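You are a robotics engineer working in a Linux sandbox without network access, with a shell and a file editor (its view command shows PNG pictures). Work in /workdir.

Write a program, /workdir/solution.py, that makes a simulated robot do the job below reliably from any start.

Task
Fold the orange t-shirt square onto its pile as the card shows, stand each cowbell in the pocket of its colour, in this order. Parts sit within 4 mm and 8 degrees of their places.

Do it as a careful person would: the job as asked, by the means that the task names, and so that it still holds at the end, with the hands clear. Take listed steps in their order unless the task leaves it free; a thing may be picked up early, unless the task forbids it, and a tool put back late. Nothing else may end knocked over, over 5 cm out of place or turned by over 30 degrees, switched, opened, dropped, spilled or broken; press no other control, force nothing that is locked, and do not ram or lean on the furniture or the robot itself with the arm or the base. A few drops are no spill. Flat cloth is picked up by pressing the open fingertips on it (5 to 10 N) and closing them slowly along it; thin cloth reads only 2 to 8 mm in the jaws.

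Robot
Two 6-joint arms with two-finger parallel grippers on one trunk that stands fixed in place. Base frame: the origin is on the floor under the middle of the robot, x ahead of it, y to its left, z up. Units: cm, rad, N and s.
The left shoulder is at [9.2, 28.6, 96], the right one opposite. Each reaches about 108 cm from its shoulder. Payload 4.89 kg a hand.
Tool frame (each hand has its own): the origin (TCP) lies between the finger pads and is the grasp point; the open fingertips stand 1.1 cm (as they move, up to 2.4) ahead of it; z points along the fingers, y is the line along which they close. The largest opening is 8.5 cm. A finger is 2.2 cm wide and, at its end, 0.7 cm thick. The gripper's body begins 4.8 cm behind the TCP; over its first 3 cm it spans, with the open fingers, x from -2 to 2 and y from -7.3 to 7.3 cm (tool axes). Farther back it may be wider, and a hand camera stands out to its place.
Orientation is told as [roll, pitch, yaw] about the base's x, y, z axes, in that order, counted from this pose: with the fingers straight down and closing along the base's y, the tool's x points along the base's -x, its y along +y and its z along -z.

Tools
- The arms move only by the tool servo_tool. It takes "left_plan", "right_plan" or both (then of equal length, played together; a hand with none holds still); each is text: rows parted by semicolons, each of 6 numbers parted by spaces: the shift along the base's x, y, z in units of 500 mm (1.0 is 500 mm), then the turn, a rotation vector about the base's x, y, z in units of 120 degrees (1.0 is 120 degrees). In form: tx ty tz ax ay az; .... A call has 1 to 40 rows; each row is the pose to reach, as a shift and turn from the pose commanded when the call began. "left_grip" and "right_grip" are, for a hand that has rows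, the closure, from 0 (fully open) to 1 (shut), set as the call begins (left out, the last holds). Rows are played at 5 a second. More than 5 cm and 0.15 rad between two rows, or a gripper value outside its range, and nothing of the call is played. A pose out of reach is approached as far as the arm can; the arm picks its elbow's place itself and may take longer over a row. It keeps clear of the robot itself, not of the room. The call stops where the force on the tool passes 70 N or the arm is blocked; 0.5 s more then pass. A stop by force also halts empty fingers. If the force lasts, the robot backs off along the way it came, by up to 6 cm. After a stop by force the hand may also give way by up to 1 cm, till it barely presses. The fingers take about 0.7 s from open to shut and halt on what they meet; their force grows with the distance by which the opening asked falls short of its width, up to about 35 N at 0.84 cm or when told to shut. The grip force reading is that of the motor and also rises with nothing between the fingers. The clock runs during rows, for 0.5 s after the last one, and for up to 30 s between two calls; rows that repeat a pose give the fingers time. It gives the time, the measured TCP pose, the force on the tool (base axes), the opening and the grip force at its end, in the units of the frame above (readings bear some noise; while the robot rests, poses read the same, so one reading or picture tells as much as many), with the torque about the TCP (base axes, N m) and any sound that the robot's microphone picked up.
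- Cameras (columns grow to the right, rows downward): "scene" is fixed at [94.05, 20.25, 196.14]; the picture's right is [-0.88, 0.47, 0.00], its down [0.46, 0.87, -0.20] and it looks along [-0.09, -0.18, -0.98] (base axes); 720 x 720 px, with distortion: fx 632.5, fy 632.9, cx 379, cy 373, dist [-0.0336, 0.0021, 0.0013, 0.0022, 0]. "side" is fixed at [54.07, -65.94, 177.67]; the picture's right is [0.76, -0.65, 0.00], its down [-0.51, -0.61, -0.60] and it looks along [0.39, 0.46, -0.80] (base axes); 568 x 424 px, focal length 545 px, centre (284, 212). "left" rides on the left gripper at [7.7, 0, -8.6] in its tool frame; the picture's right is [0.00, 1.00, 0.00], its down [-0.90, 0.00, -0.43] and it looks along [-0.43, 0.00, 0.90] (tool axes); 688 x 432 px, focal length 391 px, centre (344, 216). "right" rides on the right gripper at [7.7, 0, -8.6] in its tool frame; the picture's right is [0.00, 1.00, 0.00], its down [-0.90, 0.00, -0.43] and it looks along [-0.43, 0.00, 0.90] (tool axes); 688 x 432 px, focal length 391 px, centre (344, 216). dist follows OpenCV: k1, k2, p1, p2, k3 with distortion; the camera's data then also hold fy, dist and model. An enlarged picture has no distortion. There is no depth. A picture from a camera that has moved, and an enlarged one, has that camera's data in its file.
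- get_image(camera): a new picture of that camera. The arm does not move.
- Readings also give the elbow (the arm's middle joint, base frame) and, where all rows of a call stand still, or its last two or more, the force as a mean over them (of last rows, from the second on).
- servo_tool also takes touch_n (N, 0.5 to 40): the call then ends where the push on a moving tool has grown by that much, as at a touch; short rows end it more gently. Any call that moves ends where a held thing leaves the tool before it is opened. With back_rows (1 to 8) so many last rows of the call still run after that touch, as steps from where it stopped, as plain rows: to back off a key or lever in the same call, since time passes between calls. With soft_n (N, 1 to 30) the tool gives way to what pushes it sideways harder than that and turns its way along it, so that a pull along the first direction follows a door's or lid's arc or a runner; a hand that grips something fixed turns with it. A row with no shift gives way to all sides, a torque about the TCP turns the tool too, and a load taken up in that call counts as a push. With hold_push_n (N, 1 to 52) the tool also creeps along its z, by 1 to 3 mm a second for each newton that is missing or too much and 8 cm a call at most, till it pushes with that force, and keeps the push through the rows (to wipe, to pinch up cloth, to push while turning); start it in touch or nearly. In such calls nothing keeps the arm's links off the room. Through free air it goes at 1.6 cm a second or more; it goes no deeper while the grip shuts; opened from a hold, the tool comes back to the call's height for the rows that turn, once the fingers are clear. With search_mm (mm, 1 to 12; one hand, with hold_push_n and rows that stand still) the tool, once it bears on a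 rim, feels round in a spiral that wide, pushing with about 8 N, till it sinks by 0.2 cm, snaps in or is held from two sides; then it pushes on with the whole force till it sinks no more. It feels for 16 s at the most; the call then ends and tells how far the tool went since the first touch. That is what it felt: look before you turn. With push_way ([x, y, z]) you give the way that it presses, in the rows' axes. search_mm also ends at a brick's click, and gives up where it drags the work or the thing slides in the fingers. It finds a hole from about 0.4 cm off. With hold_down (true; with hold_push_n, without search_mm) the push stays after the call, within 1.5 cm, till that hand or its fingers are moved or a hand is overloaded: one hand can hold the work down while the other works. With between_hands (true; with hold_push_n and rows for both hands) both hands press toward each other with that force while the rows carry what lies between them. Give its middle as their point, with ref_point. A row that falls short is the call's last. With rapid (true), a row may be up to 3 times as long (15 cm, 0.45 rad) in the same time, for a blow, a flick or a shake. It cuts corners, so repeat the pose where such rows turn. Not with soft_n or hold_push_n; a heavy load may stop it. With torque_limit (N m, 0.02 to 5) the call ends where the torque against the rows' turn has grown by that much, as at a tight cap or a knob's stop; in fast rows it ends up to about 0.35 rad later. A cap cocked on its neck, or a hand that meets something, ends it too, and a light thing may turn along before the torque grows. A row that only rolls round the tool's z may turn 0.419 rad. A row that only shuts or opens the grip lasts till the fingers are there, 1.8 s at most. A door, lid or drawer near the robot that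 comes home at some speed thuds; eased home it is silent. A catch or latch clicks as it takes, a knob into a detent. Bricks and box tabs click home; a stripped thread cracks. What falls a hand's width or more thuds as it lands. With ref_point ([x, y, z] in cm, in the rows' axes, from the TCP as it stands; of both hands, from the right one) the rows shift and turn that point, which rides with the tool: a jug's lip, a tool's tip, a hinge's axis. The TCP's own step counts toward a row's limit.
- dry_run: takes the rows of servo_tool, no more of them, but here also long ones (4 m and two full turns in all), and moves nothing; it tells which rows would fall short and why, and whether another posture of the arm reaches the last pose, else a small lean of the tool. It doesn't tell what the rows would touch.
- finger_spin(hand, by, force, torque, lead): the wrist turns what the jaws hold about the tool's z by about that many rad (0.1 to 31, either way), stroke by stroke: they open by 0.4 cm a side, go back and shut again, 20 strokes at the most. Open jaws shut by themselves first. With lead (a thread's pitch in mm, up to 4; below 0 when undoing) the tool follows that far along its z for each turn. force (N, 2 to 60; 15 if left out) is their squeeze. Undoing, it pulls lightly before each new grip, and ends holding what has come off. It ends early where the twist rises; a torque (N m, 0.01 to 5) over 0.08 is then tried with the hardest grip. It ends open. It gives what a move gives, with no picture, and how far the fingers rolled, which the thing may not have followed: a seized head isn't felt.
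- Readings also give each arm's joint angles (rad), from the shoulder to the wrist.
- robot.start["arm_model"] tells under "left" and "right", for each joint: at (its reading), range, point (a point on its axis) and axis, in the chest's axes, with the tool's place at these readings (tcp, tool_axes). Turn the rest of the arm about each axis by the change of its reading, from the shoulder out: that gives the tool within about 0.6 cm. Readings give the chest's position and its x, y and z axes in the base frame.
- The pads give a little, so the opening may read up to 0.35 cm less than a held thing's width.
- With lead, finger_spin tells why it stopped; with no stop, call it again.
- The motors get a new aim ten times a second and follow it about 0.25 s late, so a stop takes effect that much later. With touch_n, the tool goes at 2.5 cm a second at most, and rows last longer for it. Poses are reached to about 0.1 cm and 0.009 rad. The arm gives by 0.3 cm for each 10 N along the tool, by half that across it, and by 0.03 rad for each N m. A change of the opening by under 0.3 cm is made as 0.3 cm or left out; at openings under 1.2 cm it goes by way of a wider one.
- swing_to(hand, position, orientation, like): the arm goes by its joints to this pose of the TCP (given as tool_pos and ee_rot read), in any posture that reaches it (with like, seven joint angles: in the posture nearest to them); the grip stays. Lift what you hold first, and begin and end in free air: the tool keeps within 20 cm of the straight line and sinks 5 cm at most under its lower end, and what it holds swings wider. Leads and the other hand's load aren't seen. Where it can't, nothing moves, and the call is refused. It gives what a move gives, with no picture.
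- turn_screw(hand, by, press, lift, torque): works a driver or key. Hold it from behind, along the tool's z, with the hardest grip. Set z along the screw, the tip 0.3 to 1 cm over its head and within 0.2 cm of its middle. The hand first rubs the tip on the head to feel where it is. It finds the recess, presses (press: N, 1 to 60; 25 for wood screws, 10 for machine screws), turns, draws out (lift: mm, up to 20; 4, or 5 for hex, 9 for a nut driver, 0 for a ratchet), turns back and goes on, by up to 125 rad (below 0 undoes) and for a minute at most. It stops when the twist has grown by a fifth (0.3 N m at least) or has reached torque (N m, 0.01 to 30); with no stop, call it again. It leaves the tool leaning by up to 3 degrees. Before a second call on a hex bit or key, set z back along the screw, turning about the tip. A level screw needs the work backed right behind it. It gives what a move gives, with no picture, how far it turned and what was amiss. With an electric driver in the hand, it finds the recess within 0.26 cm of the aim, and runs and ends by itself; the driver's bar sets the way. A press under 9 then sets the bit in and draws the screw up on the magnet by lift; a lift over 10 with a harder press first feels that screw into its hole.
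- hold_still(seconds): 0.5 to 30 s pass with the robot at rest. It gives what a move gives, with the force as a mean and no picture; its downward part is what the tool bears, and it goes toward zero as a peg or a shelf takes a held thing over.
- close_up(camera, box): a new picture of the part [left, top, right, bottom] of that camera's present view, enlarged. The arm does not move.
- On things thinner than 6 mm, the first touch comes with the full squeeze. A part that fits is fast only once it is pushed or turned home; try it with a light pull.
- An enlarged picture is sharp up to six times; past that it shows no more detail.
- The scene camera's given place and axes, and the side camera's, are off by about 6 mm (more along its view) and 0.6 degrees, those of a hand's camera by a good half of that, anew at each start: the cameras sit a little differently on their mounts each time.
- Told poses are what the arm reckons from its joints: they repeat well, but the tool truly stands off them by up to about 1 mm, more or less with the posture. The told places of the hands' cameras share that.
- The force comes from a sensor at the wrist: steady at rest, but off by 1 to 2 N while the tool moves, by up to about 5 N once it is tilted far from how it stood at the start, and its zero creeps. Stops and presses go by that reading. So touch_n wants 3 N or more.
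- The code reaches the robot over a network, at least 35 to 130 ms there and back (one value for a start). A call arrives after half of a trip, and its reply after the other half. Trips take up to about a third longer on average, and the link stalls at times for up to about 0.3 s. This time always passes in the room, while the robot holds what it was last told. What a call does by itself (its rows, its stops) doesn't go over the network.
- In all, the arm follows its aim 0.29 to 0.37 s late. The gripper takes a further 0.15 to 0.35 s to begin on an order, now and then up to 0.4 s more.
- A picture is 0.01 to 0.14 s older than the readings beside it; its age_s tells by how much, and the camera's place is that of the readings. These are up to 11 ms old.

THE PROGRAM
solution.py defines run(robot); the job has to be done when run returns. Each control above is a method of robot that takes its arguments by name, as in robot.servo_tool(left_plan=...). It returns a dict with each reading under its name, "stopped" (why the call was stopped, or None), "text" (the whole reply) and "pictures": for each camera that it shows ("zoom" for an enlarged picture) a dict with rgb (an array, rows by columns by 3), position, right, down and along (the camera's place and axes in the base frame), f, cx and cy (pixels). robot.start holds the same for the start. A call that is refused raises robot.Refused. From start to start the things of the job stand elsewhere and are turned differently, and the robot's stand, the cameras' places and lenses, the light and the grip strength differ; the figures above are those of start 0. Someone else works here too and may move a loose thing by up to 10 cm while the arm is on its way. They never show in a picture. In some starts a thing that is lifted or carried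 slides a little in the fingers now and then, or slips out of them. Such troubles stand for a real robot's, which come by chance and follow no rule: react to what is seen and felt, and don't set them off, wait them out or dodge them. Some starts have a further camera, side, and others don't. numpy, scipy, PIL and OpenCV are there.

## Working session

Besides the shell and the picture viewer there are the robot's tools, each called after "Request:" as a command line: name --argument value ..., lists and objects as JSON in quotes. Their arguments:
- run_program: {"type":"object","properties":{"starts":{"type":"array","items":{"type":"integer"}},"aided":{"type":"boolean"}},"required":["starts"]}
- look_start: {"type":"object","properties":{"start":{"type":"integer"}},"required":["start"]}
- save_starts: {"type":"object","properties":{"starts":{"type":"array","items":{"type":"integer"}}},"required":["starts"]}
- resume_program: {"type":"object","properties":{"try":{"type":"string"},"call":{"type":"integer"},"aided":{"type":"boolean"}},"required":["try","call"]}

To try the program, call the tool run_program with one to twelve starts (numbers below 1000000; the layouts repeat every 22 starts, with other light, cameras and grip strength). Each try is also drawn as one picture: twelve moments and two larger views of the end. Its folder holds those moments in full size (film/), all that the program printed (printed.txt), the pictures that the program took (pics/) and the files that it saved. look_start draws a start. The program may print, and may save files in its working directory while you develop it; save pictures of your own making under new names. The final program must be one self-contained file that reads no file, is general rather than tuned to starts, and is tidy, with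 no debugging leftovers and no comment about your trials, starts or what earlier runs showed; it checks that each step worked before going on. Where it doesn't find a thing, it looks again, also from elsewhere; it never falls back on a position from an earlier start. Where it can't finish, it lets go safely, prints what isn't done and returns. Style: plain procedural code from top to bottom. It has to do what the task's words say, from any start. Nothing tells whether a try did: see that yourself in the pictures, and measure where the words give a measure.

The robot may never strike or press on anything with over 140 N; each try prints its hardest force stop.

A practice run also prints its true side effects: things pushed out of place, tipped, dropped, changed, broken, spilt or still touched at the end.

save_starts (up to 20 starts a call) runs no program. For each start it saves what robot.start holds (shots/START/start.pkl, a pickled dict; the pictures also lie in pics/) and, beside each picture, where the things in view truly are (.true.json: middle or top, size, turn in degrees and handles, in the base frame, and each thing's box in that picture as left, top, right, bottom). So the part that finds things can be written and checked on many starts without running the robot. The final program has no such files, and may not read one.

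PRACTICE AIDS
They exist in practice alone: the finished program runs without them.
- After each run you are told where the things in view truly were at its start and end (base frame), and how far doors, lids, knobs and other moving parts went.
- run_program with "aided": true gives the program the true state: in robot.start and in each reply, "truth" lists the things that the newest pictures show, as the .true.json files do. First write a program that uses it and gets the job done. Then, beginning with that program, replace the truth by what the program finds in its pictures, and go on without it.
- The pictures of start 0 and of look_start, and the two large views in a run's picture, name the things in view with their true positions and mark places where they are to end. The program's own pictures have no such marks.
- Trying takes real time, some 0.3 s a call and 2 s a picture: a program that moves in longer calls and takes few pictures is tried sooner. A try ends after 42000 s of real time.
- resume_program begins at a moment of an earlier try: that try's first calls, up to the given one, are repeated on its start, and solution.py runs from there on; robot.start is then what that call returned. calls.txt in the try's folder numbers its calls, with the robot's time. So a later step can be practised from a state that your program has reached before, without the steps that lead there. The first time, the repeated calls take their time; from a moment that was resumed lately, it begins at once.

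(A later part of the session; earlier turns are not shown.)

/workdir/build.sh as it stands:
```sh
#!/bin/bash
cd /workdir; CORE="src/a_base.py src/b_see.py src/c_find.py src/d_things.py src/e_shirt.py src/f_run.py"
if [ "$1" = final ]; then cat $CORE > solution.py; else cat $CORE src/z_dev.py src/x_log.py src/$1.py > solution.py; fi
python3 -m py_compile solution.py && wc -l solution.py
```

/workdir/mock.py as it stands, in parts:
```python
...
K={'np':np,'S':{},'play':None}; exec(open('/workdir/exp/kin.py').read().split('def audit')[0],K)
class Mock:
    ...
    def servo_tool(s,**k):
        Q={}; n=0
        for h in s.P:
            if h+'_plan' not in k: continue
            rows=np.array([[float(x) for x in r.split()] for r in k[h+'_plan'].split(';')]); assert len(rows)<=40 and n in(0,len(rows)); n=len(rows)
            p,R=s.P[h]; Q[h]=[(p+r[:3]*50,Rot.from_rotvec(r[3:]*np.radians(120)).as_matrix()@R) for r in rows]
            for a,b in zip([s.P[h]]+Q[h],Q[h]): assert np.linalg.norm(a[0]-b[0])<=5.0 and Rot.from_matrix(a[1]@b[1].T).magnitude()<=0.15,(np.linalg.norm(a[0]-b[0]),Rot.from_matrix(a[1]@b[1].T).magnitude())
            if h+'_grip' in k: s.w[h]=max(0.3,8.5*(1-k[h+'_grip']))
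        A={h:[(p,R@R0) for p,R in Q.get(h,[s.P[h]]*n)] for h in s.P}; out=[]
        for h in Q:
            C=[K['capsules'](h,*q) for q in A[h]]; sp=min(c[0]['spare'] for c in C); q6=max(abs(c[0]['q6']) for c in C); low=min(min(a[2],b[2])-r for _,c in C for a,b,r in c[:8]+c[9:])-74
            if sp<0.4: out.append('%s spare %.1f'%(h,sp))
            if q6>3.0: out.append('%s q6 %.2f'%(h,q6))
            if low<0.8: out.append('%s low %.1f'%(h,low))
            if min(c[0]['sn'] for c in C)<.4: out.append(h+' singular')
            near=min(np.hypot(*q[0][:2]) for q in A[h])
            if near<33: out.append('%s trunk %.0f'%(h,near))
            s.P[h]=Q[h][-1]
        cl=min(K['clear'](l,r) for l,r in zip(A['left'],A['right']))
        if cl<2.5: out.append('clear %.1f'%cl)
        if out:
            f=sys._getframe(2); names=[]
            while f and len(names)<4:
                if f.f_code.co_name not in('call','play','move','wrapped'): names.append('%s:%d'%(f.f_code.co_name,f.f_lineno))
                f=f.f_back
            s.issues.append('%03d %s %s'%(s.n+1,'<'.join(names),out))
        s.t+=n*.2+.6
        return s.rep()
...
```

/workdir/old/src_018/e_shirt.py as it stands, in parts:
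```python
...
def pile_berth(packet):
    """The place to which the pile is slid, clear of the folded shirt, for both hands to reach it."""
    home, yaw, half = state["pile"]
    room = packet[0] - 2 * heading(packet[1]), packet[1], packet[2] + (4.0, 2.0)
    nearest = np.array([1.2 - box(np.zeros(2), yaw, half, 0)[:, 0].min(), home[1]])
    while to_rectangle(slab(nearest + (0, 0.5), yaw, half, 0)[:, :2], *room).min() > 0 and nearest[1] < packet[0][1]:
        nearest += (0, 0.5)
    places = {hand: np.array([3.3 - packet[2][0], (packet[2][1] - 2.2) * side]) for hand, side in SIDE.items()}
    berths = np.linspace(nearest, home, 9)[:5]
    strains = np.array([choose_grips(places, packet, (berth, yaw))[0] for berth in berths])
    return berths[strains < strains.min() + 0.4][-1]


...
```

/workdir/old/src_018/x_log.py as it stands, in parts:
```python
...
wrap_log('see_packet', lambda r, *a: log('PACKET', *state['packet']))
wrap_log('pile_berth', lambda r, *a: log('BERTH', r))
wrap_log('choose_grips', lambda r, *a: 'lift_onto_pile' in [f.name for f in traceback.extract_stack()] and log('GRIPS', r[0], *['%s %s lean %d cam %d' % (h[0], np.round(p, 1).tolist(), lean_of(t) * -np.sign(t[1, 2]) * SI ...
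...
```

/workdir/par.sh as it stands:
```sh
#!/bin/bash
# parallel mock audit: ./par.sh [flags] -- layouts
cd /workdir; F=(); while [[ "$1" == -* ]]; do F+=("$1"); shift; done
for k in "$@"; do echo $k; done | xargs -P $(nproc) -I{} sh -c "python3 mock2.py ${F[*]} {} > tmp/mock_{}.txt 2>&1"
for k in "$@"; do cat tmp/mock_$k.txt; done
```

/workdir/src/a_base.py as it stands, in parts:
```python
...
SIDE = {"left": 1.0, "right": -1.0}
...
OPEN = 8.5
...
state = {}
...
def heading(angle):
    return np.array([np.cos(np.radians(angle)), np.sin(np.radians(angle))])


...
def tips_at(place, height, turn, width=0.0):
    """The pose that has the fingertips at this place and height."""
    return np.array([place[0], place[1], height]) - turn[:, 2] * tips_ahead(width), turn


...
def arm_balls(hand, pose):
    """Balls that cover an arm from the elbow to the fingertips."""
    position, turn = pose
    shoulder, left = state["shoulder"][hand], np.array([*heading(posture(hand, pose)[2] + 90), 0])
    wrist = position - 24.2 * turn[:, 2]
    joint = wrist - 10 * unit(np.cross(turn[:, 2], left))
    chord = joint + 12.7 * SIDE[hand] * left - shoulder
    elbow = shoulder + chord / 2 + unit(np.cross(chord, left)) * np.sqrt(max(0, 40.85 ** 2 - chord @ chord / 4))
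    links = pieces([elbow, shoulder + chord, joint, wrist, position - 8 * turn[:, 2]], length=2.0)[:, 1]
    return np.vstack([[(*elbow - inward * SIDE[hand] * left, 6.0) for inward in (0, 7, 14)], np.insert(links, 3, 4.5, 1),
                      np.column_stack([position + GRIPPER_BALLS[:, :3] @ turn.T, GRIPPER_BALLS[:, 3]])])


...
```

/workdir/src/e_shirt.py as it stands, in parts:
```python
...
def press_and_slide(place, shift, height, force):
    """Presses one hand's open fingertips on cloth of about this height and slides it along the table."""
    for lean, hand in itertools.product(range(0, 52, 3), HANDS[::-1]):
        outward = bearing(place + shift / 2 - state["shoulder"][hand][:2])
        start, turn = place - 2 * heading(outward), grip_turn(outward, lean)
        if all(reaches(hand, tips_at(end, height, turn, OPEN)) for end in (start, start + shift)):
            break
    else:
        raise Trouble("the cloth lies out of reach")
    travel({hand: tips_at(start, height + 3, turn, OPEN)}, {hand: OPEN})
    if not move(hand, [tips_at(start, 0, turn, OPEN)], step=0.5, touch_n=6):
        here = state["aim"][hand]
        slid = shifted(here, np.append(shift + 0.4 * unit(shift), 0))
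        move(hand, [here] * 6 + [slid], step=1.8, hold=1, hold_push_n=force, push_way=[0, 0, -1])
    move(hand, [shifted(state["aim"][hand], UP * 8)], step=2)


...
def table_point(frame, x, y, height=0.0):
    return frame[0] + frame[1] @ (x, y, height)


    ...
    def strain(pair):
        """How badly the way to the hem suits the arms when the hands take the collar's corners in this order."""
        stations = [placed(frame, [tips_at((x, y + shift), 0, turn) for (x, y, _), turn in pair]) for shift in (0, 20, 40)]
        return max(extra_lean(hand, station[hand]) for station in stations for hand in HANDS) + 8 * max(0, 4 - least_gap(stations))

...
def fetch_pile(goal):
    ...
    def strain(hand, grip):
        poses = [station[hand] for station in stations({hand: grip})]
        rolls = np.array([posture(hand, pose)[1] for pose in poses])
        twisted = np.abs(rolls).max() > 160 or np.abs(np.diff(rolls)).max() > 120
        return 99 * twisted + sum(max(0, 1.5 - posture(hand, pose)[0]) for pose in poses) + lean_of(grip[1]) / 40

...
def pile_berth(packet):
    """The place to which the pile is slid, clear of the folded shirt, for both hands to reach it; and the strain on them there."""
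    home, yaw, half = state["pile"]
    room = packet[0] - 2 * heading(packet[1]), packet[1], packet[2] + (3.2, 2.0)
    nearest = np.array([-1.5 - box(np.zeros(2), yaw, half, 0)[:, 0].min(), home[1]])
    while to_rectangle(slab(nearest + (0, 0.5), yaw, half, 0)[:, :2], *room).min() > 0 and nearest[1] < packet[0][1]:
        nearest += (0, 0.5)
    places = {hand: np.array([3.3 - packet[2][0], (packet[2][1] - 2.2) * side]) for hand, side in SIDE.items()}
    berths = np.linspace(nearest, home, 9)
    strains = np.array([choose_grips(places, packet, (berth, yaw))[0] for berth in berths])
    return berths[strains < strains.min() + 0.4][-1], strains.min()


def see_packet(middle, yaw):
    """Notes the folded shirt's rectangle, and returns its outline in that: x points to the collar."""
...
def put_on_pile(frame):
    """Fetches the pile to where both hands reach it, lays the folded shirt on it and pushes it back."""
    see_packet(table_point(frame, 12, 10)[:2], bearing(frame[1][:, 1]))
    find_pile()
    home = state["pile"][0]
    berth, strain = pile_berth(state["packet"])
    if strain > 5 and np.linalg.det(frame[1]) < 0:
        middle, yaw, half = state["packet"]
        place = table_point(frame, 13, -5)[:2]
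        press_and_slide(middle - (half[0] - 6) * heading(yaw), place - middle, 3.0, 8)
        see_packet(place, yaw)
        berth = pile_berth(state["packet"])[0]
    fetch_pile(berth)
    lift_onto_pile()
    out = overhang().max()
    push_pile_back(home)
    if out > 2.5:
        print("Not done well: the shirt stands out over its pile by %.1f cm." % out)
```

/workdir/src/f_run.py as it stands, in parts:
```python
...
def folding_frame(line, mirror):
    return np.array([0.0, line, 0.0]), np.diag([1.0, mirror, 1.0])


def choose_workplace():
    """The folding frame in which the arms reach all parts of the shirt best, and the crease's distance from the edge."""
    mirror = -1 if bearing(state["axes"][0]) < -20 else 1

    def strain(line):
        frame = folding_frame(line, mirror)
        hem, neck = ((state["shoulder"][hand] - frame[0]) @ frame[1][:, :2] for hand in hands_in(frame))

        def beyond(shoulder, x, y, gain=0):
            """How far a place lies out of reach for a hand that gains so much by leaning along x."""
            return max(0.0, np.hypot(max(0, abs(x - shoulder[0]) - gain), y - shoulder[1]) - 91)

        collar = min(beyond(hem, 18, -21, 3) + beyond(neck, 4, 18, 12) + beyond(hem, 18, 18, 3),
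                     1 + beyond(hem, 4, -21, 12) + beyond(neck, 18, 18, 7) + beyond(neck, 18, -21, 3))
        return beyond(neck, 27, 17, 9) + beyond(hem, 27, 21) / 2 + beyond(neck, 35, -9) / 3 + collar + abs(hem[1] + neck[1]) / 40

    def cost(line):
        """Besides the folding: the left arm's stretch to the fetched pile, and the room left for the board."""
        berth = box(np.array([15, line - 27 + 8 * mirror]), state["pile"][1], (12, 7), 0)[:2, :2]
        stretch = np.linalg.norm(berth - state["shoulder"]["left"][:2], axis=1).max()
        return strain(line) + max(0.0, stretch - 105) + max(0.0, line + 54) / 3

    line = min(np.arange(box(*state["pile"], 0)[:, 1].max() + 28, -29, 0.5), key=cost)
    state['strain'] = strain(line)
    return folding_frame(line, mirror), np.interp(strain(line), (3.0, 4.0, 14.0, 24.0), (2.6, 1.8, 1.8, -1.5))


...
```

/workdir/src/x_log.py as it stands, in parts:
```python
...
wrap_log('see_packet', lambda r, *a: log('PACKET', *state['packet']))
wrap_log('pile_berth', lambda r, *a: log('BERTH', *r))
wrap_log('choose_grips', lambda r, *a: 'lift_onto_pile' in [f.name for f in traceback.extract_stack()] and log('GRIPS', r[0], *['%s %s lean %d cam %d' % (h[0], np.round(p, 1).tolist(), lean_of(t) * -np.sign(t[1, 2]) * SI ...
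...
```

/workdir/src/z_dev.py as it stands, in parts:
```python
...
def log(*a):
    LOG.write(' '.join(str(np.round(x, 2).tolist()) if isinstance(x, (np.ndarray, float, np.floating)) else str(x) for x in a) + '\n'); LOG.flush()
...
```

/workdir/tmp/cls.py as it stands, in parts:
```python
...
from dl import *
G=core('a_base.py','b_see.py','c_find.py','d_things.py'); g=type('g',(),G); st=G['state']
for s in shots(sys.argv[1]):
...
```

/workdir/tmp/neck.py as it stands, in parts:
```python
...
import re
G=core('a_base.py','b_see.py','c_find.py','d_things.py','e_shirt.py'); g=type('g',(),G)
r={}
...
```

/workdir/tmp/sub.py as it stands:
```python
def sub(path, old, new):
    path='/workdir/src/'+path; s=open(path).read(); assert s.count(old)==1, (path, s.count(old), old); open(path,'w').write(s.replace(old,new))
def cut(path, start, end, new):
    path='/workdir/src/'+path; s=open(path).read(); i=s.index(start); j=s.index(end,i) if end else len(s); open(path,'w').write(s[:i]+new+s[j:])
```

```bash
cd /workdir && ls -d runs/01[5-8]* | tr '\n' ' '; for d in runs/018*; do echo $d; grep -E 'WORKPLACE|GRIPS|OVERHANG' $d/log.txt | cut -c1-170; done
```

```text
runs/015_start1320 runs/015_start1343 runs/015_start1366 runs/015_start1390 runs/015_start1413 runs/015_start1436 runs/015_start1460 runs/015_start1484 runs/015_start1508 runs/015_start1533 runs/015_start1559 runs/015_start1575 runs/016_start1584 runs/016_start1585 runs/016_start1587 runs/016_start1588 runs/016_start1589 runs/016_start1591 runs/016_start1592 runs/016_start1593 runs/016_start1597 runs/016_start1601 runs/016_start1602 runs/016_start1604 runs/017_start1607 runs/017_start1611 runs/017_start1612 runs/017_start1613 runs/017_start1614 runs/017_start1616 runs/017_start1617 runs/017_start1619 runs/017_start1624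 runs/017_start1625 runs/017_start1626 runs/017_start1627 runs/018_start1628 runs/018_start1629 runs/018_start1630 runs/018_start1631 runs/018_start1632 runs/018_start1633 runs/018_start1635 runs/018_start1636 runs/018_start1638 runs/018_start1641 runs/018_start1645 runs/018_start1647 runs/018_start1628
WORKPLACE -58.82 1.0 2.6 pile [20.47, -98.72] 14.04 [10.87, 9.54] {'depth': 3.3, 'over': 1.5, 'tip': 40, 'slack': 0.5, 'first tip': 8, 'collar': 0.5, 'press': 18}
GRIPS 0.9 l [-6.9, 7.2] lean 36 cam 90 r [-7.2, -7.0] lean 0 cam 90
OVERHANG [1.98, 0.94, -0.24, 1.16] pile0 [17.7, -84.1, 1.0] 12 pile1 [16.8, -85.4, 3.1] 14 {'centre': [16.6, -84.6, 5.5], 'corners': [[5.7, -78.2, 5.4], [9.2, -95.1, 6.2]
runs/018_start1629
WORKPLACE -52.36 1.0 2.6 pile [15.97, -90.74] -6.34 [10.8, 9.24] {'depth': 2.6, 'over': 1.5, 'tip': 40, 'slack': 0.5, 'first tip': 10, 'collar': 0.5, 'press': 18}
GRIPS 0.9 l [-7.9, 7.0] lean 36 cam 90 r [-8.1, -6.9] lean 0 cam 90
OVERHANG [1.76, 1.93, -0.19, 1.98] pile0 [15.5, -78.8, 1.0] -8 pile1 [14.5, -78.6, 3.1] -6 {'centre': [14.0, -78.0, 5.7], 'corners': [[3.6, -85.7, 4.7], [24.4, -88.5, 5.5
runs/018_start1630
WORKPLACE -48.5 1.0 2.6 pile [14.0, -94.17] 0.0 [10.67, 9.17] {'depth': 4.0, 'over': 1.5, 'tip': 40, 'slack': 0.5, 'first tip': 8, 'collar': 0.5, 'press': 18}
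runs/018_start1631
WORKPLACE -35.97 -1.0 2.6 pile [14.93, -97.28] -5.19 [10.79, 9.37] {'depth': 3.3, 'over': 1.5, 'tip': 40, 'slack': 0.5, 'first tip': 8, 'collar': 0.5, 'press': 18}
GRIPS 0.9 l [-6.6, 7.3] lean 36 cam -90 r [-7.8, -7.4] lean 0 cam -90
OVERHANG [2.72, 0.96, -0.02, 2.12] pile0 [14.7, -71.3, 1.0] -8 pile1 [13.7, -71.2, 3.1] -5 {'centre': [13.7, -71.3, 5.6], 'corners': [[3.3, -79.1, 5.4], [22.9, -80.7, 4.8
runs/018_start1632
WORKPLACE -54.0 1.0 1.8 pile [21.17, -102.33] 0.0 [10.83, 9.33] {'depth': 3.3, 'over': 1.5, 'tip': 40, 'slack': 0.5, 'first tip': 8, 'collar': 0.5, 'press': 18}
GRIPS 1.81 l [-7.6, 7.4] lean 36 cam 90 r [-5.3, -7.4] lean -9 cam 90
OVERHANG [1.41, 1.73, 0.02, 1.16] pile0 [13.5, -70.2, 1.0] -4 pile1 [12.5, -70.4, 3.1] -1 {'centre': [12.2, -70.3, 5.7], 'corners': [[3.0, -61.3, 5.8], [5.0, -79.3, 6.1],
runs/018_start1633
WORKPLACE -57.36 1.0 2.6 pile [14.54, -96.26] 8.75 [10.86, 9.36] {'depth': 3.3, 'over': 3.5, 'tip': 40, 'slack': 0.5, 'first tip': 8, 'collar': 0.5, 'press': 25}
GRIPS 0.6 l [-6.8, 7.4] lean 23 cam 90 r [-7.6, -7.6] lean 0 cam -90
OVERHANG [1.95, -0.15, -0.17, 1.74] pile0 [15.7, -85.2, 1.0] 6 pile1 [14.6, -86.3, 3.1] 8 {'centre': [14.3, -86.5, 5.5], 'corners': [[4.4, -79.0, 5.7], [5.8, -96.2, 5.8],
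runs/018_start1635
WORKPLACE -50.66 1.0 2.6 pile [18.16, -91.26] -21.8 [10.89, 9.22] {'depth': 3.3, 'over': 3.0, 'tip': 22, 'slack': 0.5, 'first tip': 8, 'collar': 0.5, 'press': 18}
GRIPS 7.87 l [-6.9, 6.7] lean 36 cam 90 r [-7.6, -6.4] lean 12 cam 90
OVERHANG [2.22, 1.93, -0.18, 0.32] pile0 [15.7, -71.6, 1.0] -25 pile1 [14.8, -72.0, 3.1] -22 {'centre': [15.0, -71.3, 5.5], 'corners': [[2.6, -75.3, 5.4], [22.4, -84.2, 4
runs/018_start1636
WORKPLACE -47.39 1.0 2.6 pile [18.99, -88.68] -29.74 [10.83, 9.12] {'depth': 3.3, 'over': 0, 'tip': 40, 'slack': 0.5, 'first tip': 13, 'collar': 0.5, 'press': 14}
GRIPS 0.9 l [-7.3, 7.0] lean 12 cam 90 r [-7.9, -6.7] lean 23 cam 90
OVERHANG [0.88, 3.43, -0.2, 0.22] pile0 [16.3, -69.3, 1.0] -32 pile1 [15.4, -69.6, 3.1] -29 {'centre': [15.6, -68.5, 5.7], 'corners': [[3.4, -71.3, 5.6], [18.4, -80.9, 5.
runs/018_start1638
runs/018_start1641
WORKPLACE -40.51 -1.0 2.6 pile [23.19, -90.76] 19.8 [10.83, 9.65] {'depth': 3.3, 'over': 1.5, 'tip': 40, 'slack': 0.5, 'first tip': 8, 'collar': 0.5, 'press': 18}
GRIPS 11.19 l [-6.9, 6.9] lean 36 cam 90 r [-7.0, -6.7] lean 12 cam 90
OVERHANG [1.23, 0.3, -0.14, 1.97] pile0 [15.9, -76.0, 1.0] 19 pile1 [14.9, -76.9, 3.1] 21 {'centre': [14.9, -76.9, 5.9], 'corners': [[3.9, -73.1, 6.3], [9.3, -87.8, 5.2],
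runs/018_start1645
WORKPLACE -35.55 -1.0 2.6 pile [16.82, -93.62] -4.24 [10.83, 9.3] {'depth': 3.3, 'over': 1.5, 'tip': 40, 'slack': 0.5, 'first tip': 8, 'collar': 0.5, 'press': 18}
GRIPS 0.9 l [-7.6, 7.2] lean 36 cam -90 r [-7.9, -7.1] lean 0 cam -90
OVERHANG [2.86, 0.05, 0.01, 1.52] pile0 [14.4, -71.5, 1.0] -6 pile1 [13.5, -71.5, 3.1] -3 {'centre': [12.0, -71.6, 5.6], 'corners': [[2.3, -79.9, 5.6], [25.0, -79.9, 5.1]
runs/018_start1647
WORKPLACE -45.2 1.0 1.8 pile [24.37, -98.33] 29.05 [10.78, 9.6] {'depth': 3.3, 'over': 1.5, 'tip': 40, 'slack': 0.5, 'first tip': 12, 'collar': 0.5, 'press': 18}
GRIPS 2.71 l [-7.3, 7.0] lean 36 cam 90 r [-7.3, -7.2] lean 0 cam 90
OVERHANG [1.66, 1.54, -0.12, 1.03] pile0 [16.4, -64.9, 1.0] 27 pile1 [15.8, -65.3, 3.1] 29 {'centre': [14.7, -65.1, 5.4], 'corners': [[2.3, -61.9, 6.0], [10.3, -77.5, 5.6
```

```bash
cd /workdir && cat > tmp/ed.py <<'E'
from sub import *
sub('e_shirt.py','''    berth, strain = pile_berth(state["packet"])
    if strain > 5 and np.linalg.det(frame[1]) < 0:
        middle, yaw, half = state["packet"]
        place = table_point(frame, 13, -5)[:2]
        press_and_slide(middle - (half[0] - 6) * heading(yaw), place - middle, 3.0, 8)
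        see_packet(place, yaw)
        berth = pile_berth(state["packet"])[0]
    fetch_pile(berth)
''','''    fetch_pile(pile_berth(state["packet"]))
''')
sub('e_shirt.py','''for both hands to reach it; and the strain on them there."""''','''for both hands to reach it."""''')
sub('e_shirt.py','''    return berths[strains < strains.min() + 0.4][-1], strains.min()''','''    return berths[strains < strains.min() + 0.4][-1]''')
sub('e_shirt.py','''[tips_at(start, 0, turn, OPEN)], step=0.5, touch_n=6)''','''[tips_at(start, height - 4 * (height > 4.5) - 2.5 * (height < 4.5), turn, OPEN)], step=0.5, touch_n=6)''')
sub('e_shirt.py','''height - 4 * (height > 4.5) - 2.5 * (height < 4.5)''','''0''')
sub('f_run.py','''    state['strain'] = strain(line)
    return folding_frame(line, mirror), np.interp(strain(line), (3.0, 4.0, 14.0, 24.0), (2.6, 1.8, 1.8, -1.5))''','''    farther = min(shoulder[0] for shoulder in state["shoulder"].values())
    return folding_frame(line, mirror), np.interp(farther, (-79, -61, -59), (-1.5, 1.8, 2.6))''')
sub('x_log.py',"log('BERTH', *r)","log('BERTH', r)")
E
PYTHONPATH=tmp python3 tmp/ed.py; ./par.sh -v 13 14 2>&1 | cut -c1-600
```

```text
== 13 sim 464 s, 389 calls, cpu 14: line -41.2 m-1 front 2.6 s0.0 go gr re bl board Pl15/r15>10,0 X0/6 Pr32/l12 X0/2 X0/0 X0/0 Pr0/l0 X0/0 Pr38/l10>7,0 X36/0 PILE[-10.0, 12.0] GRIPS strain 9.2 pile [12.0, -77.0] 20 l lean 36 cam 90 r lean 0 cam 90 Pl37/r9 X0/0 X26/0 PUSH[10.0, -12.0] r37 board go si re gr bl 
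      139 move_through:261<draw_cloth:1357<w:40<spread_shirt:1487 ['left trunk 32']
== 14 sim 494 s, 431 calls, cpu 15: line -47.0 m-1 front -1.4 s0.0 re si bl go gr board HEAP[-8. 15.] Pl15/r15>32,-29 X0/26 Pr32/l12 X0/38 X0/4 X0/22 Pr0>29,-59/l0 X0/0 Pr38/l10>7,0 X0/0 PILE[-10.0, 4.0] GRIPS strain 3.0 pile [10.0, -80.0] 5 l lean 36 cam -90 r lean -9 cam -90 Pl37/r14 X0/4 X0/4 PUSH[10.0, -4.0] r37 board go si re gr bl 
      192 move_through:261<draw_cloth:1357<w:40<lay_face_down:1523 ['right spare -2.6']
      194 move_through:261<draw_cloth:1357<w:40<lay_face_down:1528 ['right spare -2.6']
      220 move_through:261<travel:317<pinch:1325<fold_in_half:1574 ['clear -2.7']
      222 move_through:261<pinch:1327<fold_in_half:1574<w:40 ['clear -3.1']
      224 pinch:1334<fold_in_half:1574<w:40<fold_shirt:1801 ['clear -3.1']
      226 move_through:261<draw_cloth:1357<w:40<fold_over:1378 ['clear -1.9']
```

```bash
cd /workdir && sed -n 1,60p exp/kin.py
```

```text
BASE={'left':np.array([6.,42,96]),'right':np.array([6.,-42,96])}
SIDE={'left':1.,'right':-1.}
UP=np.array([0,0,1.])
def arm(h,p,R):
    s=SIDE[h]; z=R[:,2]; W=p-24.2*z; d=W-BASE[h]; rho=np.hypot(d[0],d[1])
    phi=np.arctan2(d[1],d[0])+s*np.arcsin(min(1,13.4/rho))
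    u=np.array([np.cos(phi),np.sin(phi),0]); v=np.array([-u[1],u[0],0])
    a=np.cross(z,v); sn=np.linalg.norm(a); a/=sn
    W2=W-10*a; e=W2-BASE[h]; eu,ez=e@u,e[2]; D=np.hypot(eu,ez)
    c=np.clip((42.5**2+D*D-39.2**2)/(2*42.5*D),-1,1); el=np.arctan2(ez,eu)+np.arccos(c)
    E=BASE[h]+42.5*(np.cos(el)*u+np.sin(el)*UP)
    q6=np.arctan2(-R[:,1]@a,-R[:,0]@a)
    W1=W2+s*12.7*v
    return dict(spare=81.65-D,q6=q6,sn=sn,W=W,W2=W2,W1=W1,E=E-s*.7*v,Eu=E-s*13.8*v,Sh=BASE[h]-s*13.8*v,phi=phi,v=v,a=a)
def capsules(h,p,R,w=0):
    k=arm(h,p,R); z=R[:,2]; cam=p+R@[7.7,0,-9.5]; y=R[:,1]*(w/2+.5)
    return k,[(k['Sh'],k['Eu'],5.8),(k['Eu'],k['E'],6),(k['E'],k['W1'],4.3),(k['W1'],k['W2'],4.6),(k['W2'],k['W'],4.6),(k['W']-5*z,p-13*z,4.4),(p-13*z,p-8*z,4.4),(p-5*z-y,p-5*z+y,2.4),(p-2*z,p+1.2*z,1.2),(cam,cam,2.8)]
def segd(a,b,c,d):
    t=np.linspace(0,1,12)[:,None]; P=a+(b-a)*t; e=d-c; u=np.clip((P-c)@e/max(e@e,1e-9),0,1)[:,None]
    return np.linalg.norm(P-c-u*e,axis=1).min()
def clear(l,r):
    A=capsules('left',*l)[1]; B=capsules('right',*r)[1]
    return min(segd(a,b,c,d)-ra-rb for a,b,ra in A for c,d,rb in B)
def audit(plans):
    n=len(next(iter(plans.values()))); P={h:plans.get(h,[S[h]]*n) for h in SIDE}; out=''
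    for h in plans:
        K=[capsules(h,*q) for q in P[h]]
        out+=' %s: spare %.1f q6 %.1f..%.1f sn %.2f low %.1f'%(h[0],min(k['spare'] for k,c in K),min(k['q6'] for k,c in K),max(k['q6'] for k,c in K),min(k['sn'] for k,c in K),min(min(a[2],b[2])-r for k,c in K for a,b,r in c[:8]+c[9:])-74)
    return out+' clear %.1f'%min(clear(l,r) for l,r in zip(P['left'],P['right']))
_play=play
def play(plans,tag='',**kw):
    if os.environ.get('MOCK'): print('  AUDIT',tag,len(next(iter(plans.values()))),audit(plans))
    return _play(plans,tag,**kw)
```

```bash
cd /workdir && python3 - <<'E'
import re
s=open('mock.py').read()
s=s.replace("""        if cl<2.5: out.append('clear %.1f'%cl)""","""        if cl<2.5:
            l,r=min(zip(A['left'],A['right']),key=lambda lr:K['clear'](*lr)); a=K['capsules']('left',*l)[1]; b=K['capsules']('right',*r)[1]
            out.append('clear %.1f caps %s'%(cl,min((K['segd'](p[0],p[1],q[0],q[1])-p[2]-q[2],i,j) for i,p in enumerate(a) for j,q in enumerate(b))[1:]))""")
open('mock.py','w').write(s)
E
./par.sh -v 14 | cut -c1-300
```

```text
== 14 sim 490 s, 425 calls, cpu 16: line -47.0 m-1 front -1.4 s0.0 go gr re si bl board HEAP[-8. 15.] Pl15/r15>32,-29 X0/26 Pr32/l12 X0/38 X0/4 X0/22 Pr0>29,-59/l0 X0/0 Pr38/l10>7,0 X0/0 PILE[-10.0, 4.0] GRIPS strain 3.0 pile [10.0, -80.0] 5 l lean 36 cam -90 r lean -9 cam -90 Pl37/r14 X0/4 X0/4 PUS
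      186 move_through:261<draw_cloth:1357<w:40<lay_face_down:1523 ['right spare -2.6']
      188 move_through:261<draw_cloth:1357<w:40<lay_face_down:1528 ['right spare -2.6']
      214 move_through:261<travel:317<pinch:1325<fold_in_half:1574 ['clear -2.7 caps (0, 5)']
      216 move_through:261<pinch:1327<fold_in_half:1574<w:40 ['clear -3.1 caps (0, 5)']
      218 pinch:1334<fold_in_half:1574<w:40<fold_shirt:1801 ['clear -3.1 caps (0, 5)']
      220 move_through:261<draw_cloth:1357<w:40<fold_over:1378 ['clear -1.9 caps (0, 5)']
```

```bash
cd /workdir && cat > tmp/ed.py <<'E'
from sub import *
sub('a_base.py','''    """Balls that cover an arm from the elbow to the fingertips."""''','''    """Balls that cover an arm from the shoulder to the fingertips."""''')
sub('a_base.py','''    return np.vstack([[(*elbow - inward * SIDE[hand] * left, 6.0) for inward in (0, 7, 14)], np.insert(links, 3, 4.5, 1),
''','''    upper = np.vstack([np.linspace(shoulder, elbow, 8) - 14 * SIDE[hand] * left, elbow - 7 * SIDE[hand] * left, elbow])
    return np.vstack([np.insert(upper, 3, 6.0, 1), np.insert(links, 3, 4.5, 1),
''')
E
PYTHONPATH=tmp python3 tmp/ed.py; ./par.sh -v $(seq 0 21) | cut -c1-420
```

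```text
== 0 sim 374 s, 324 calls, cpu 12: line -59.5 m1 front 2.6 s0.0 go re board Pl15/r15 X0/0 Pl32/r12 X12/4 X0/0 X2/0 Pl0/r0>9,0 X0/0 Pl38/r10>7,0 X0/4 PILE[-6.0, 17.0] GRIPS strain 0.9 pile [13.0, -82.0] 14 l lean 36 cam 90 r lean 0 cam 90 Pl37/r9 X0/0 X0/0 PUSH[6.0, -17.0] r38 board go si re gr bl 
== 1 sim 403 s, 346 calls, cpu 14: line -52.8 m1 front 2.6 s0.0 bl gr re board Pl15/r15 X0/0 Pl32/r12 X0/0 X0/0 X0/0 Pl0/r0 X0/0 Pl38/r10>7,0 X0/0 PILE[-5.0, 14.0] GRIPS strain 0.9 pile [14.0, -77.0] -8 l lean 36 cam 90 r lean 0 cam 90 Pl37/r9 X0/0 X0/0 PUSH[5.0, -14.0] r37 board go si re gr bl 
== 2 sim 388 s, 324 calls, cpu 14: line -47.9 m1 front 2.6 s0.0 si go board Pl15/r15 X0/0 Pl32/r12 X10/4 X0/0 X0/0 Pl0/r0>9,0 X0/0 Pl38/r10>7,0 X0/4 PILE[-4.0, 23.0] GRIPS strain 0.9 pile [11.0, -70.0] -1 l lean 36 cam 90 r lean 0 cam 90 Pl37/r9 X0/0 X0/0 PUSH[4.0, -23.0] r38 board go si re gr bl 
== 3 sim 485 s, 395 calls, cpu 17: line -34.1 m-1 front 2.6 s0.0 si go bl re board Pl15/r15>27,-30 X0/4 Pr32/l12 X0/10 X0/0 X0/0 Pr0/l0 X0/0 Pr38/l10>7,0 X16/0 PILE[-5.0, 30.0] GRIPS strain 1.6 pile [10.0, -68.0] -7 l lean 36 cam -90 r lean 0 cam -90 Pl37/r9 X2/0 X0/0 PUSH[5.0, -30.0] r37 board go si re gr bl 
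== 4 sim 380 s, 324 calls, cpu 14: line -53.0 m1 front 1.6 s0.0 bl gr board Pl15/r15 X0/0 Pl32>39,0/r12>29,0 X20/16 X0/0 X10/0 Pl0>17,0/r0>29,-30 X0/0 Pl38/r10>7,0 X0/2 PILE[-11.0, 33.0] GRIPS strain 4.2 pile [10.0, -68.0] -2 l lean 36 cam 90 r lean -9 cam 90 Pl37/r14 X0/0 X0/0 PUSH[11.0, -33.0] r37 board go si re gr bl 
== 5 sim 299 s, 260 calls, cpu 8: line -58.3 m1 front 2.6 s0.0 re si Pl15/r15 X0/0 Pl32/r12 X0/0 X0/0 X0/0 Pl0/r0 X0/0 Pl10>7,0/r38 X0/0 GRIPS strain 0.6 pile [15.0, -97.0] 9 l lean 23 cam 90 r lean 0 cam -90 Pl25/r9 X0/0 X0/0 go si re gr bl 
== 6 sim 341 s, 300 calls, cpu 13: line -52.4 m1 front 2.6 s0.0 bl re board Pl15/r15 X0/0 Pl32/r12 X0/0 X0/0 X0/0 Pl0/r0 X0/0 Pl10/r38>44,0 X0/0 GRIPS strain 0.9 pile [18.0, -92.0] 15 l lean 36 cam 90 r lean 0 cam 90 Pl37/r9 X0/0 X0/0 board go si re gr bl 
== 7 sim 382 s, 333 calls, cpu 10: line -52.5 m1 front 2.6 s0.0 bl re board Pl15/r15 X0/0 Pl32/r12 X2/0 X0/0 X0/0 Pl0/r0 X0/0 Pl38/r10>7,0 X0/0 PILE[-6.0, 24.0] GRIPS strain 0.9 pile [12.0, -70.0] -22 l lean 36 cam 90 r lean 0 cam 90 Pl37/r9 X0/0 X0/0 PUSH[3.0, -25.0] r37 PUSH[3.0, 0.0] r37 board go si re gr bl 
== 8 sim 391 s, 331 calls, cpu 14: line -46.3 m1 front 2.6 s0.0 go re board Pl15/r15 X0/0 Pl32/r12 X0/0 X0/0 X0/0 Pl0/r0 X0/0 Pl38/r10>7,0 X0/0 PILE[-9.0, 22.0] GRIPS strain 0.6 pile [13.0, -65.0] -32 l lean 12 cam 90 r lean 12 cam 90 Pl15/r15 X0/0 X0/0 PUSH[-2.0, -22.0] r37 PUSH[10.0, -1.0] r37 board go si re gr bl 
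== 9 sim 426 s, 368 calls, cpu 12: line -53.9 m1 front 1.8 s0.0 go gr bl re board Pl15/r15 X0/0 Pl32/r12>24,0 X18/12 X0/0 X10/0 Pl0>12,0/r0>23,-30 X0/0 Pl38/r10>7,0 X0/0 PILE[-9.0, 32.0] GRIPS strain 3.2 pile [9.0, -68.0] 0 l lean 36 cam 90 r lean 0 cam 90 Pl37/r9 X0/4 X0/0 PUSH[9.0, -32.0] r37 board go si re gr bl 
== 10 sim 460 s, 379 calls, cpu 17: line -41.8 m1 front 2.6 s0.0 gr re go si board Pl15>21,0/r15 X2/0 Pl32/r12 X0/0 X0/0 X0/0 Pl0/r0 X0/0 Pl38/r10>7,0 X0/0 PILE[-6.0, 28.0] GRIPS strain 0.9 pile [12.0, -60.0] -24 l lean 23 cam 90 r lean 12 cam 90 Pl25/r15 X0/0 X0/0 PUSH[2.0, -28.0] r37 PUSH[4.0, 0.0] r37 board go si re gr bl 
== 11 sim 388 s, 324 calls, cpu 14: line -53.9 m1 front 2.6 s0.0 bl re board Pl15/r15 X0/0 Pl32/r12 X0/0 X0/0 X0/0 Pl0/r0 X0/0 Pl38/r10>7,0 X0/0 PILE[-4.0, 25.0] GRIPS strain 0.9 pile [12.0, -78.0] -9 l lean 36 cam 90 r lean 0 cam 90 Pl37/r9 X0/0 X0/0 PUSH[4.0, -25.0] r38 board go si re gr bl 
== 12 sim 404 s, 329 calls, cpu 13: line -43.5 m1 front 2.6 s0.0 re board Pl15/r15 X0/0 Pl32/r12 X0/0 X0/0 X0/0 Pl0/r0 X0/0 Pl38/r10>7,0 X0/0 PILE[-9.0, 32.0] GRIPS strain 0.6 pile [12.0, -61.0] -22 l lean 12 cam 90 r lean 12 cam 90 Pl15/r15 X0/0 X0/0 PUSH[4.0, -33.0] r37 PUSH[6.0, 1.0] r37 board go si re gr bl 
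== 13 sim 472 s, 399 calls, cpu 18: line -41.2 m-1 front 2.6 s0.0 bl re gr go board Pl15/r15>10,0 X0/6 Pr32/l12 X0/2 X0/0 X0/0 Pr0/l0 X0/0 Pr38/l10>7,0 X36/0 PILE[-10.0, 12.0] GRIPS strain 9.2 pile [12.0, -77.0] 20 l lean 36 cam 90 r lean 0 cam 90 Pl37/r9 X0/0 X26/0 PUSH[10.0, -12.0] r37 board go si re gr bl 
      139 move_through:262<draw_cloth:1358<w:40<spread_shirt:1488 ['left trunk 32']
== 14 sim 495 s, 431 calls, cpu 18: line -47.0 m-1 front -1.4 s0.0 re gr bl go si board HEAP[-8. 15.] Pl15/r15>32,-29 X0/26 Pr32/l12 X0/38 X0/4 X0/22 Pr0>29,-59/l0 X0/0 Pr38>5,4/l10>22,3 X0/0 PILE[-10.0, 4.0] GRIPS strain 3.0 pile [10.0, -80.0] 5 l lean 36 cam -90 r lean -9 cam -90 Pl37/r14 X0/4 X0/4 PUSH[10.0, -4.0] r37 board go si re gr bl 
      192 move_through:262<draw_cloth:1358<w:40<lay_face_down:1524 ['right spare -2.6']
      194 move_through:262<draw_cloth:1358<w:40<lay_face_down:1529 ['right spare -2.6']
== 15 sim 346 s, 302 calls, cpu 11: line -54.4 m1 front 2.6 s0.0 re board Pl15/r15 X0/0 Pl32/r12 X2/0 X0/0 X0/0 Pl0/r0 X0/0 Pl38/r10>7,0 X0/0 PILE[-5.0, 21.0] GRIPS strain 0.9 pile [13.0, -81.0] 0 l lean 36 cam 90 r lean 0 cam 90 Pl37/r9 X0/0 X0/0 PUSH[5.0, -21.0] r37 board go si re gr bl 
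== 16 sim 234 s, 191 calls, cpu 9: line -29.4 m-1 front 2.6 s0.0 gr si go bl re board HEAP[-2. 31.] Pl15>27,0/r15>9,0 X8/0 P none PRINT Stopped, because the shirt lies out of reach. Not done: folding the shirt onto its pile; putting the board back; standing the cowbells in their pockets. 
      171 move_through:262<travel:318<pinch:1326<spread_shirt:1488 ['clear 1.8 caps (3, 0)']
      177 move_through:262<draw_cloth:1358<w:40<spread_shirt:1488 ['right q6 3.04', 'clear -10.1 caps (6, 0)']
      179 move_through:262<draw_cloth:1358<w:40<spread_shirt:1488 ['right q6 3.06', 'clear -10.4 caps (4, 0)']
      181 move_through:262<draw_cloth:1358<w:40<spread_shirt:1488 ['right q6 3.04', 'clear -7.8 caps (4, 0)']
      183 let_go:1351<spread_shirt:1491<w:40<fold_shirt:1799 ['right q6 3.04', 'clear -1.1 caps (5, 0)']
      185 move_through:262<let_go:1352<spread_shirt:1491<w:40 ['right q6 3.07', 'clear -5.0 caps (5, 0)']
      187 move_through:262<travel:318<look:490<look_at_shirt:1431 ['right q6 3.07', 'clear -5.4 caps (5, 0)']
== 17 sim 507 s, 414 calls, cpu 13: line -33.9 m-1 front 2.3 s0.0 bl re si gr go board Pl15>27,0/r15>17,0 X0/4 Pr32/l12 X0/14 X0/0 X0/0 Pr0>12,0/l0 X0/0 Pr38/l10>7,0 X16/0 PILE[-11.0, 28.0] GRIPS strain 0.8 pile [9.0, -66.0] 0 l lean 23 cam 90 r lean 0 cam -90 Pl25/r9 X0/0 X0/0 PUSH[11.0, -28.0] r37 board go si re gr bl 
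      218 move_through:262<press_and_slide:1395<w:40<fetch_pile:1604 ['right low -2.4']
      220 move_through:262<press_and_slide:1398<w:40<fetch_pile:1604 ['right low -2.4']
      222 move_through:262<press_and_slide:1399<w:40<fetch_pile:1604 ['right low -0.4']
== 18 sim 378 s, 324 calls, cpu 13: line -49.7 m1 front 2.6 s0.0 re gr board Pl15/r15 X2/0 Pl32/r12 X8/0 X0/0 X0/0 Pl0/r0 X0/0 Pl38/r10>7,0 X0/2 PILE[-7.0, 21.0] GRIPS strain 0.9 pile [12.0, -71.0] 0 l lean 36 cam 90 r lean 0 cam 90 Pl37/r9 X0/0 X0/0 PUSH[7.0, -21.0] r37 board go si re gr bl 
== 19 sim 413 s, 348 calls, cpu 13: line -43.8 m1 front 1.7 s0.0 re bl board Pl15/r15 X0/0 Pl32/r12>24,0 X20/12 X0/0 X10/0 Pl0>17,0/r0>23,-30 X0/0 Pl38/r10>7,0 X0/0 PILE[-5.0, 28.0] GRIPS strain 3.0 pile [13.0, -66.0] 29 l lean 36 cam 90 r lean 0 cam 90 Pl37/r9 X0/4 X0/0 PUSH[5.0, -28.0] r37 board go si re gr bl 
== 20 sim 440 s, 373 calls, cpu 13: line -47.0 m1 front 2.6 s0.0 go bl si board Pl15/r15 X0/0 Pl32/r12>18,0 X10/4 X0/0 X0/0 Pl0/r0>9,0 X0/0 Pl38/r10>7,0 X0/0 PILE[-11.0, 23.0] GRIPS strain 0.9 pile [12.0, -66.0] -6 l lean 36 cam 90 r lean 0 cam 90 Pl37/r9 X0/0 X0/0 PUSH[10.0, -24.0] r37 board go si re gr bl 
== 21 sim 393 s, 324 calls, cpu 11: line -50.9 m1 front 2.6 s0.0 go gr board Pl15/r15 X0/0 Pl32/r12 X8/0 X0/0 X0/0 Pl0/r0 X0/0 Pl38/r10>7,0 X0/0 PILE[-6.0, 19.0] GRIPS strain 0.9 pile [12.0, -72.0] 0 l lean 36 cam 90 r lean 0 cam 90 Pl37/r9 X0/0 X0/0 PUSH[6.0, -19.0] r37 board go si re gr bl 
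```

```bash
cd /workdir && python3 mock2.py -d 0 2>&1 | cut -c1-400 | tail; grep -E 'Traceback|showfail|DROPTEST|Error' -A3 tmp/mock_start5/log.txt | cut -c1-200 | head -40; cat build.sh
```

```text
== 0 sim 856 s, 889 calls, cpu 23: line -59.5 m1 front 2.6 s0.0 re go board Pl15/r15 X0/0 Pl32/r12 X12/4 X0/0 X2/0 Pl0/r0>9,0 X0/0 Pl38/r10>7,0 X0/4 PILE[-6.0, 17.0] GRIPS strain 0.9 pile [13.0, -82.0] 14 l lean 36 cam 90 r lean 0 cam 90 Pl37/r9 X0/0 X0/0 PUSH[6.0, -17.0] r38 board go si! si! si! si! si! si! si! si! si! si! si! si! si! si! si! si! si! si! si! si! si! si! si! si! si! si! si! si! si
DROPTEST 0 [15.01, -26.38, 6.31]
142 carry_bell<w<seat_bells t=303.6 real=9   | l [23.7, -29.0, 7.8] F[0, 0, 0] w0.30 g0
143 lower_bell<carry_bell<w t=306.4 real=9   | l [23.7, -29.0, 2.9] F[0, 0, 0] w0.30 g0
144 lower_bell<carry_bell<w t=309.0 real=9   | l [23.7, -29.0, 1.0] F[0.0, 0.0, 7.0] w0.30 g0
#!/bin/bash
cd /workdir; CORE="src/a_base.py src/b_see.py src/c_find.py src/d_things.py src/e_shirt.py src/f_run.py"
if [ "$1" = final ]; then cat $CORE > solution.py; else cat $CORE src/z_dev.py src/x_log.py src/$1.py > solution.py; fi
python3 -m py_compile solution.py && wc -l solution.py
```

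```bash
cd /workdir && ./build.sh x_full && cp -r src old/src_019
```

```text
1997 solution.py
```

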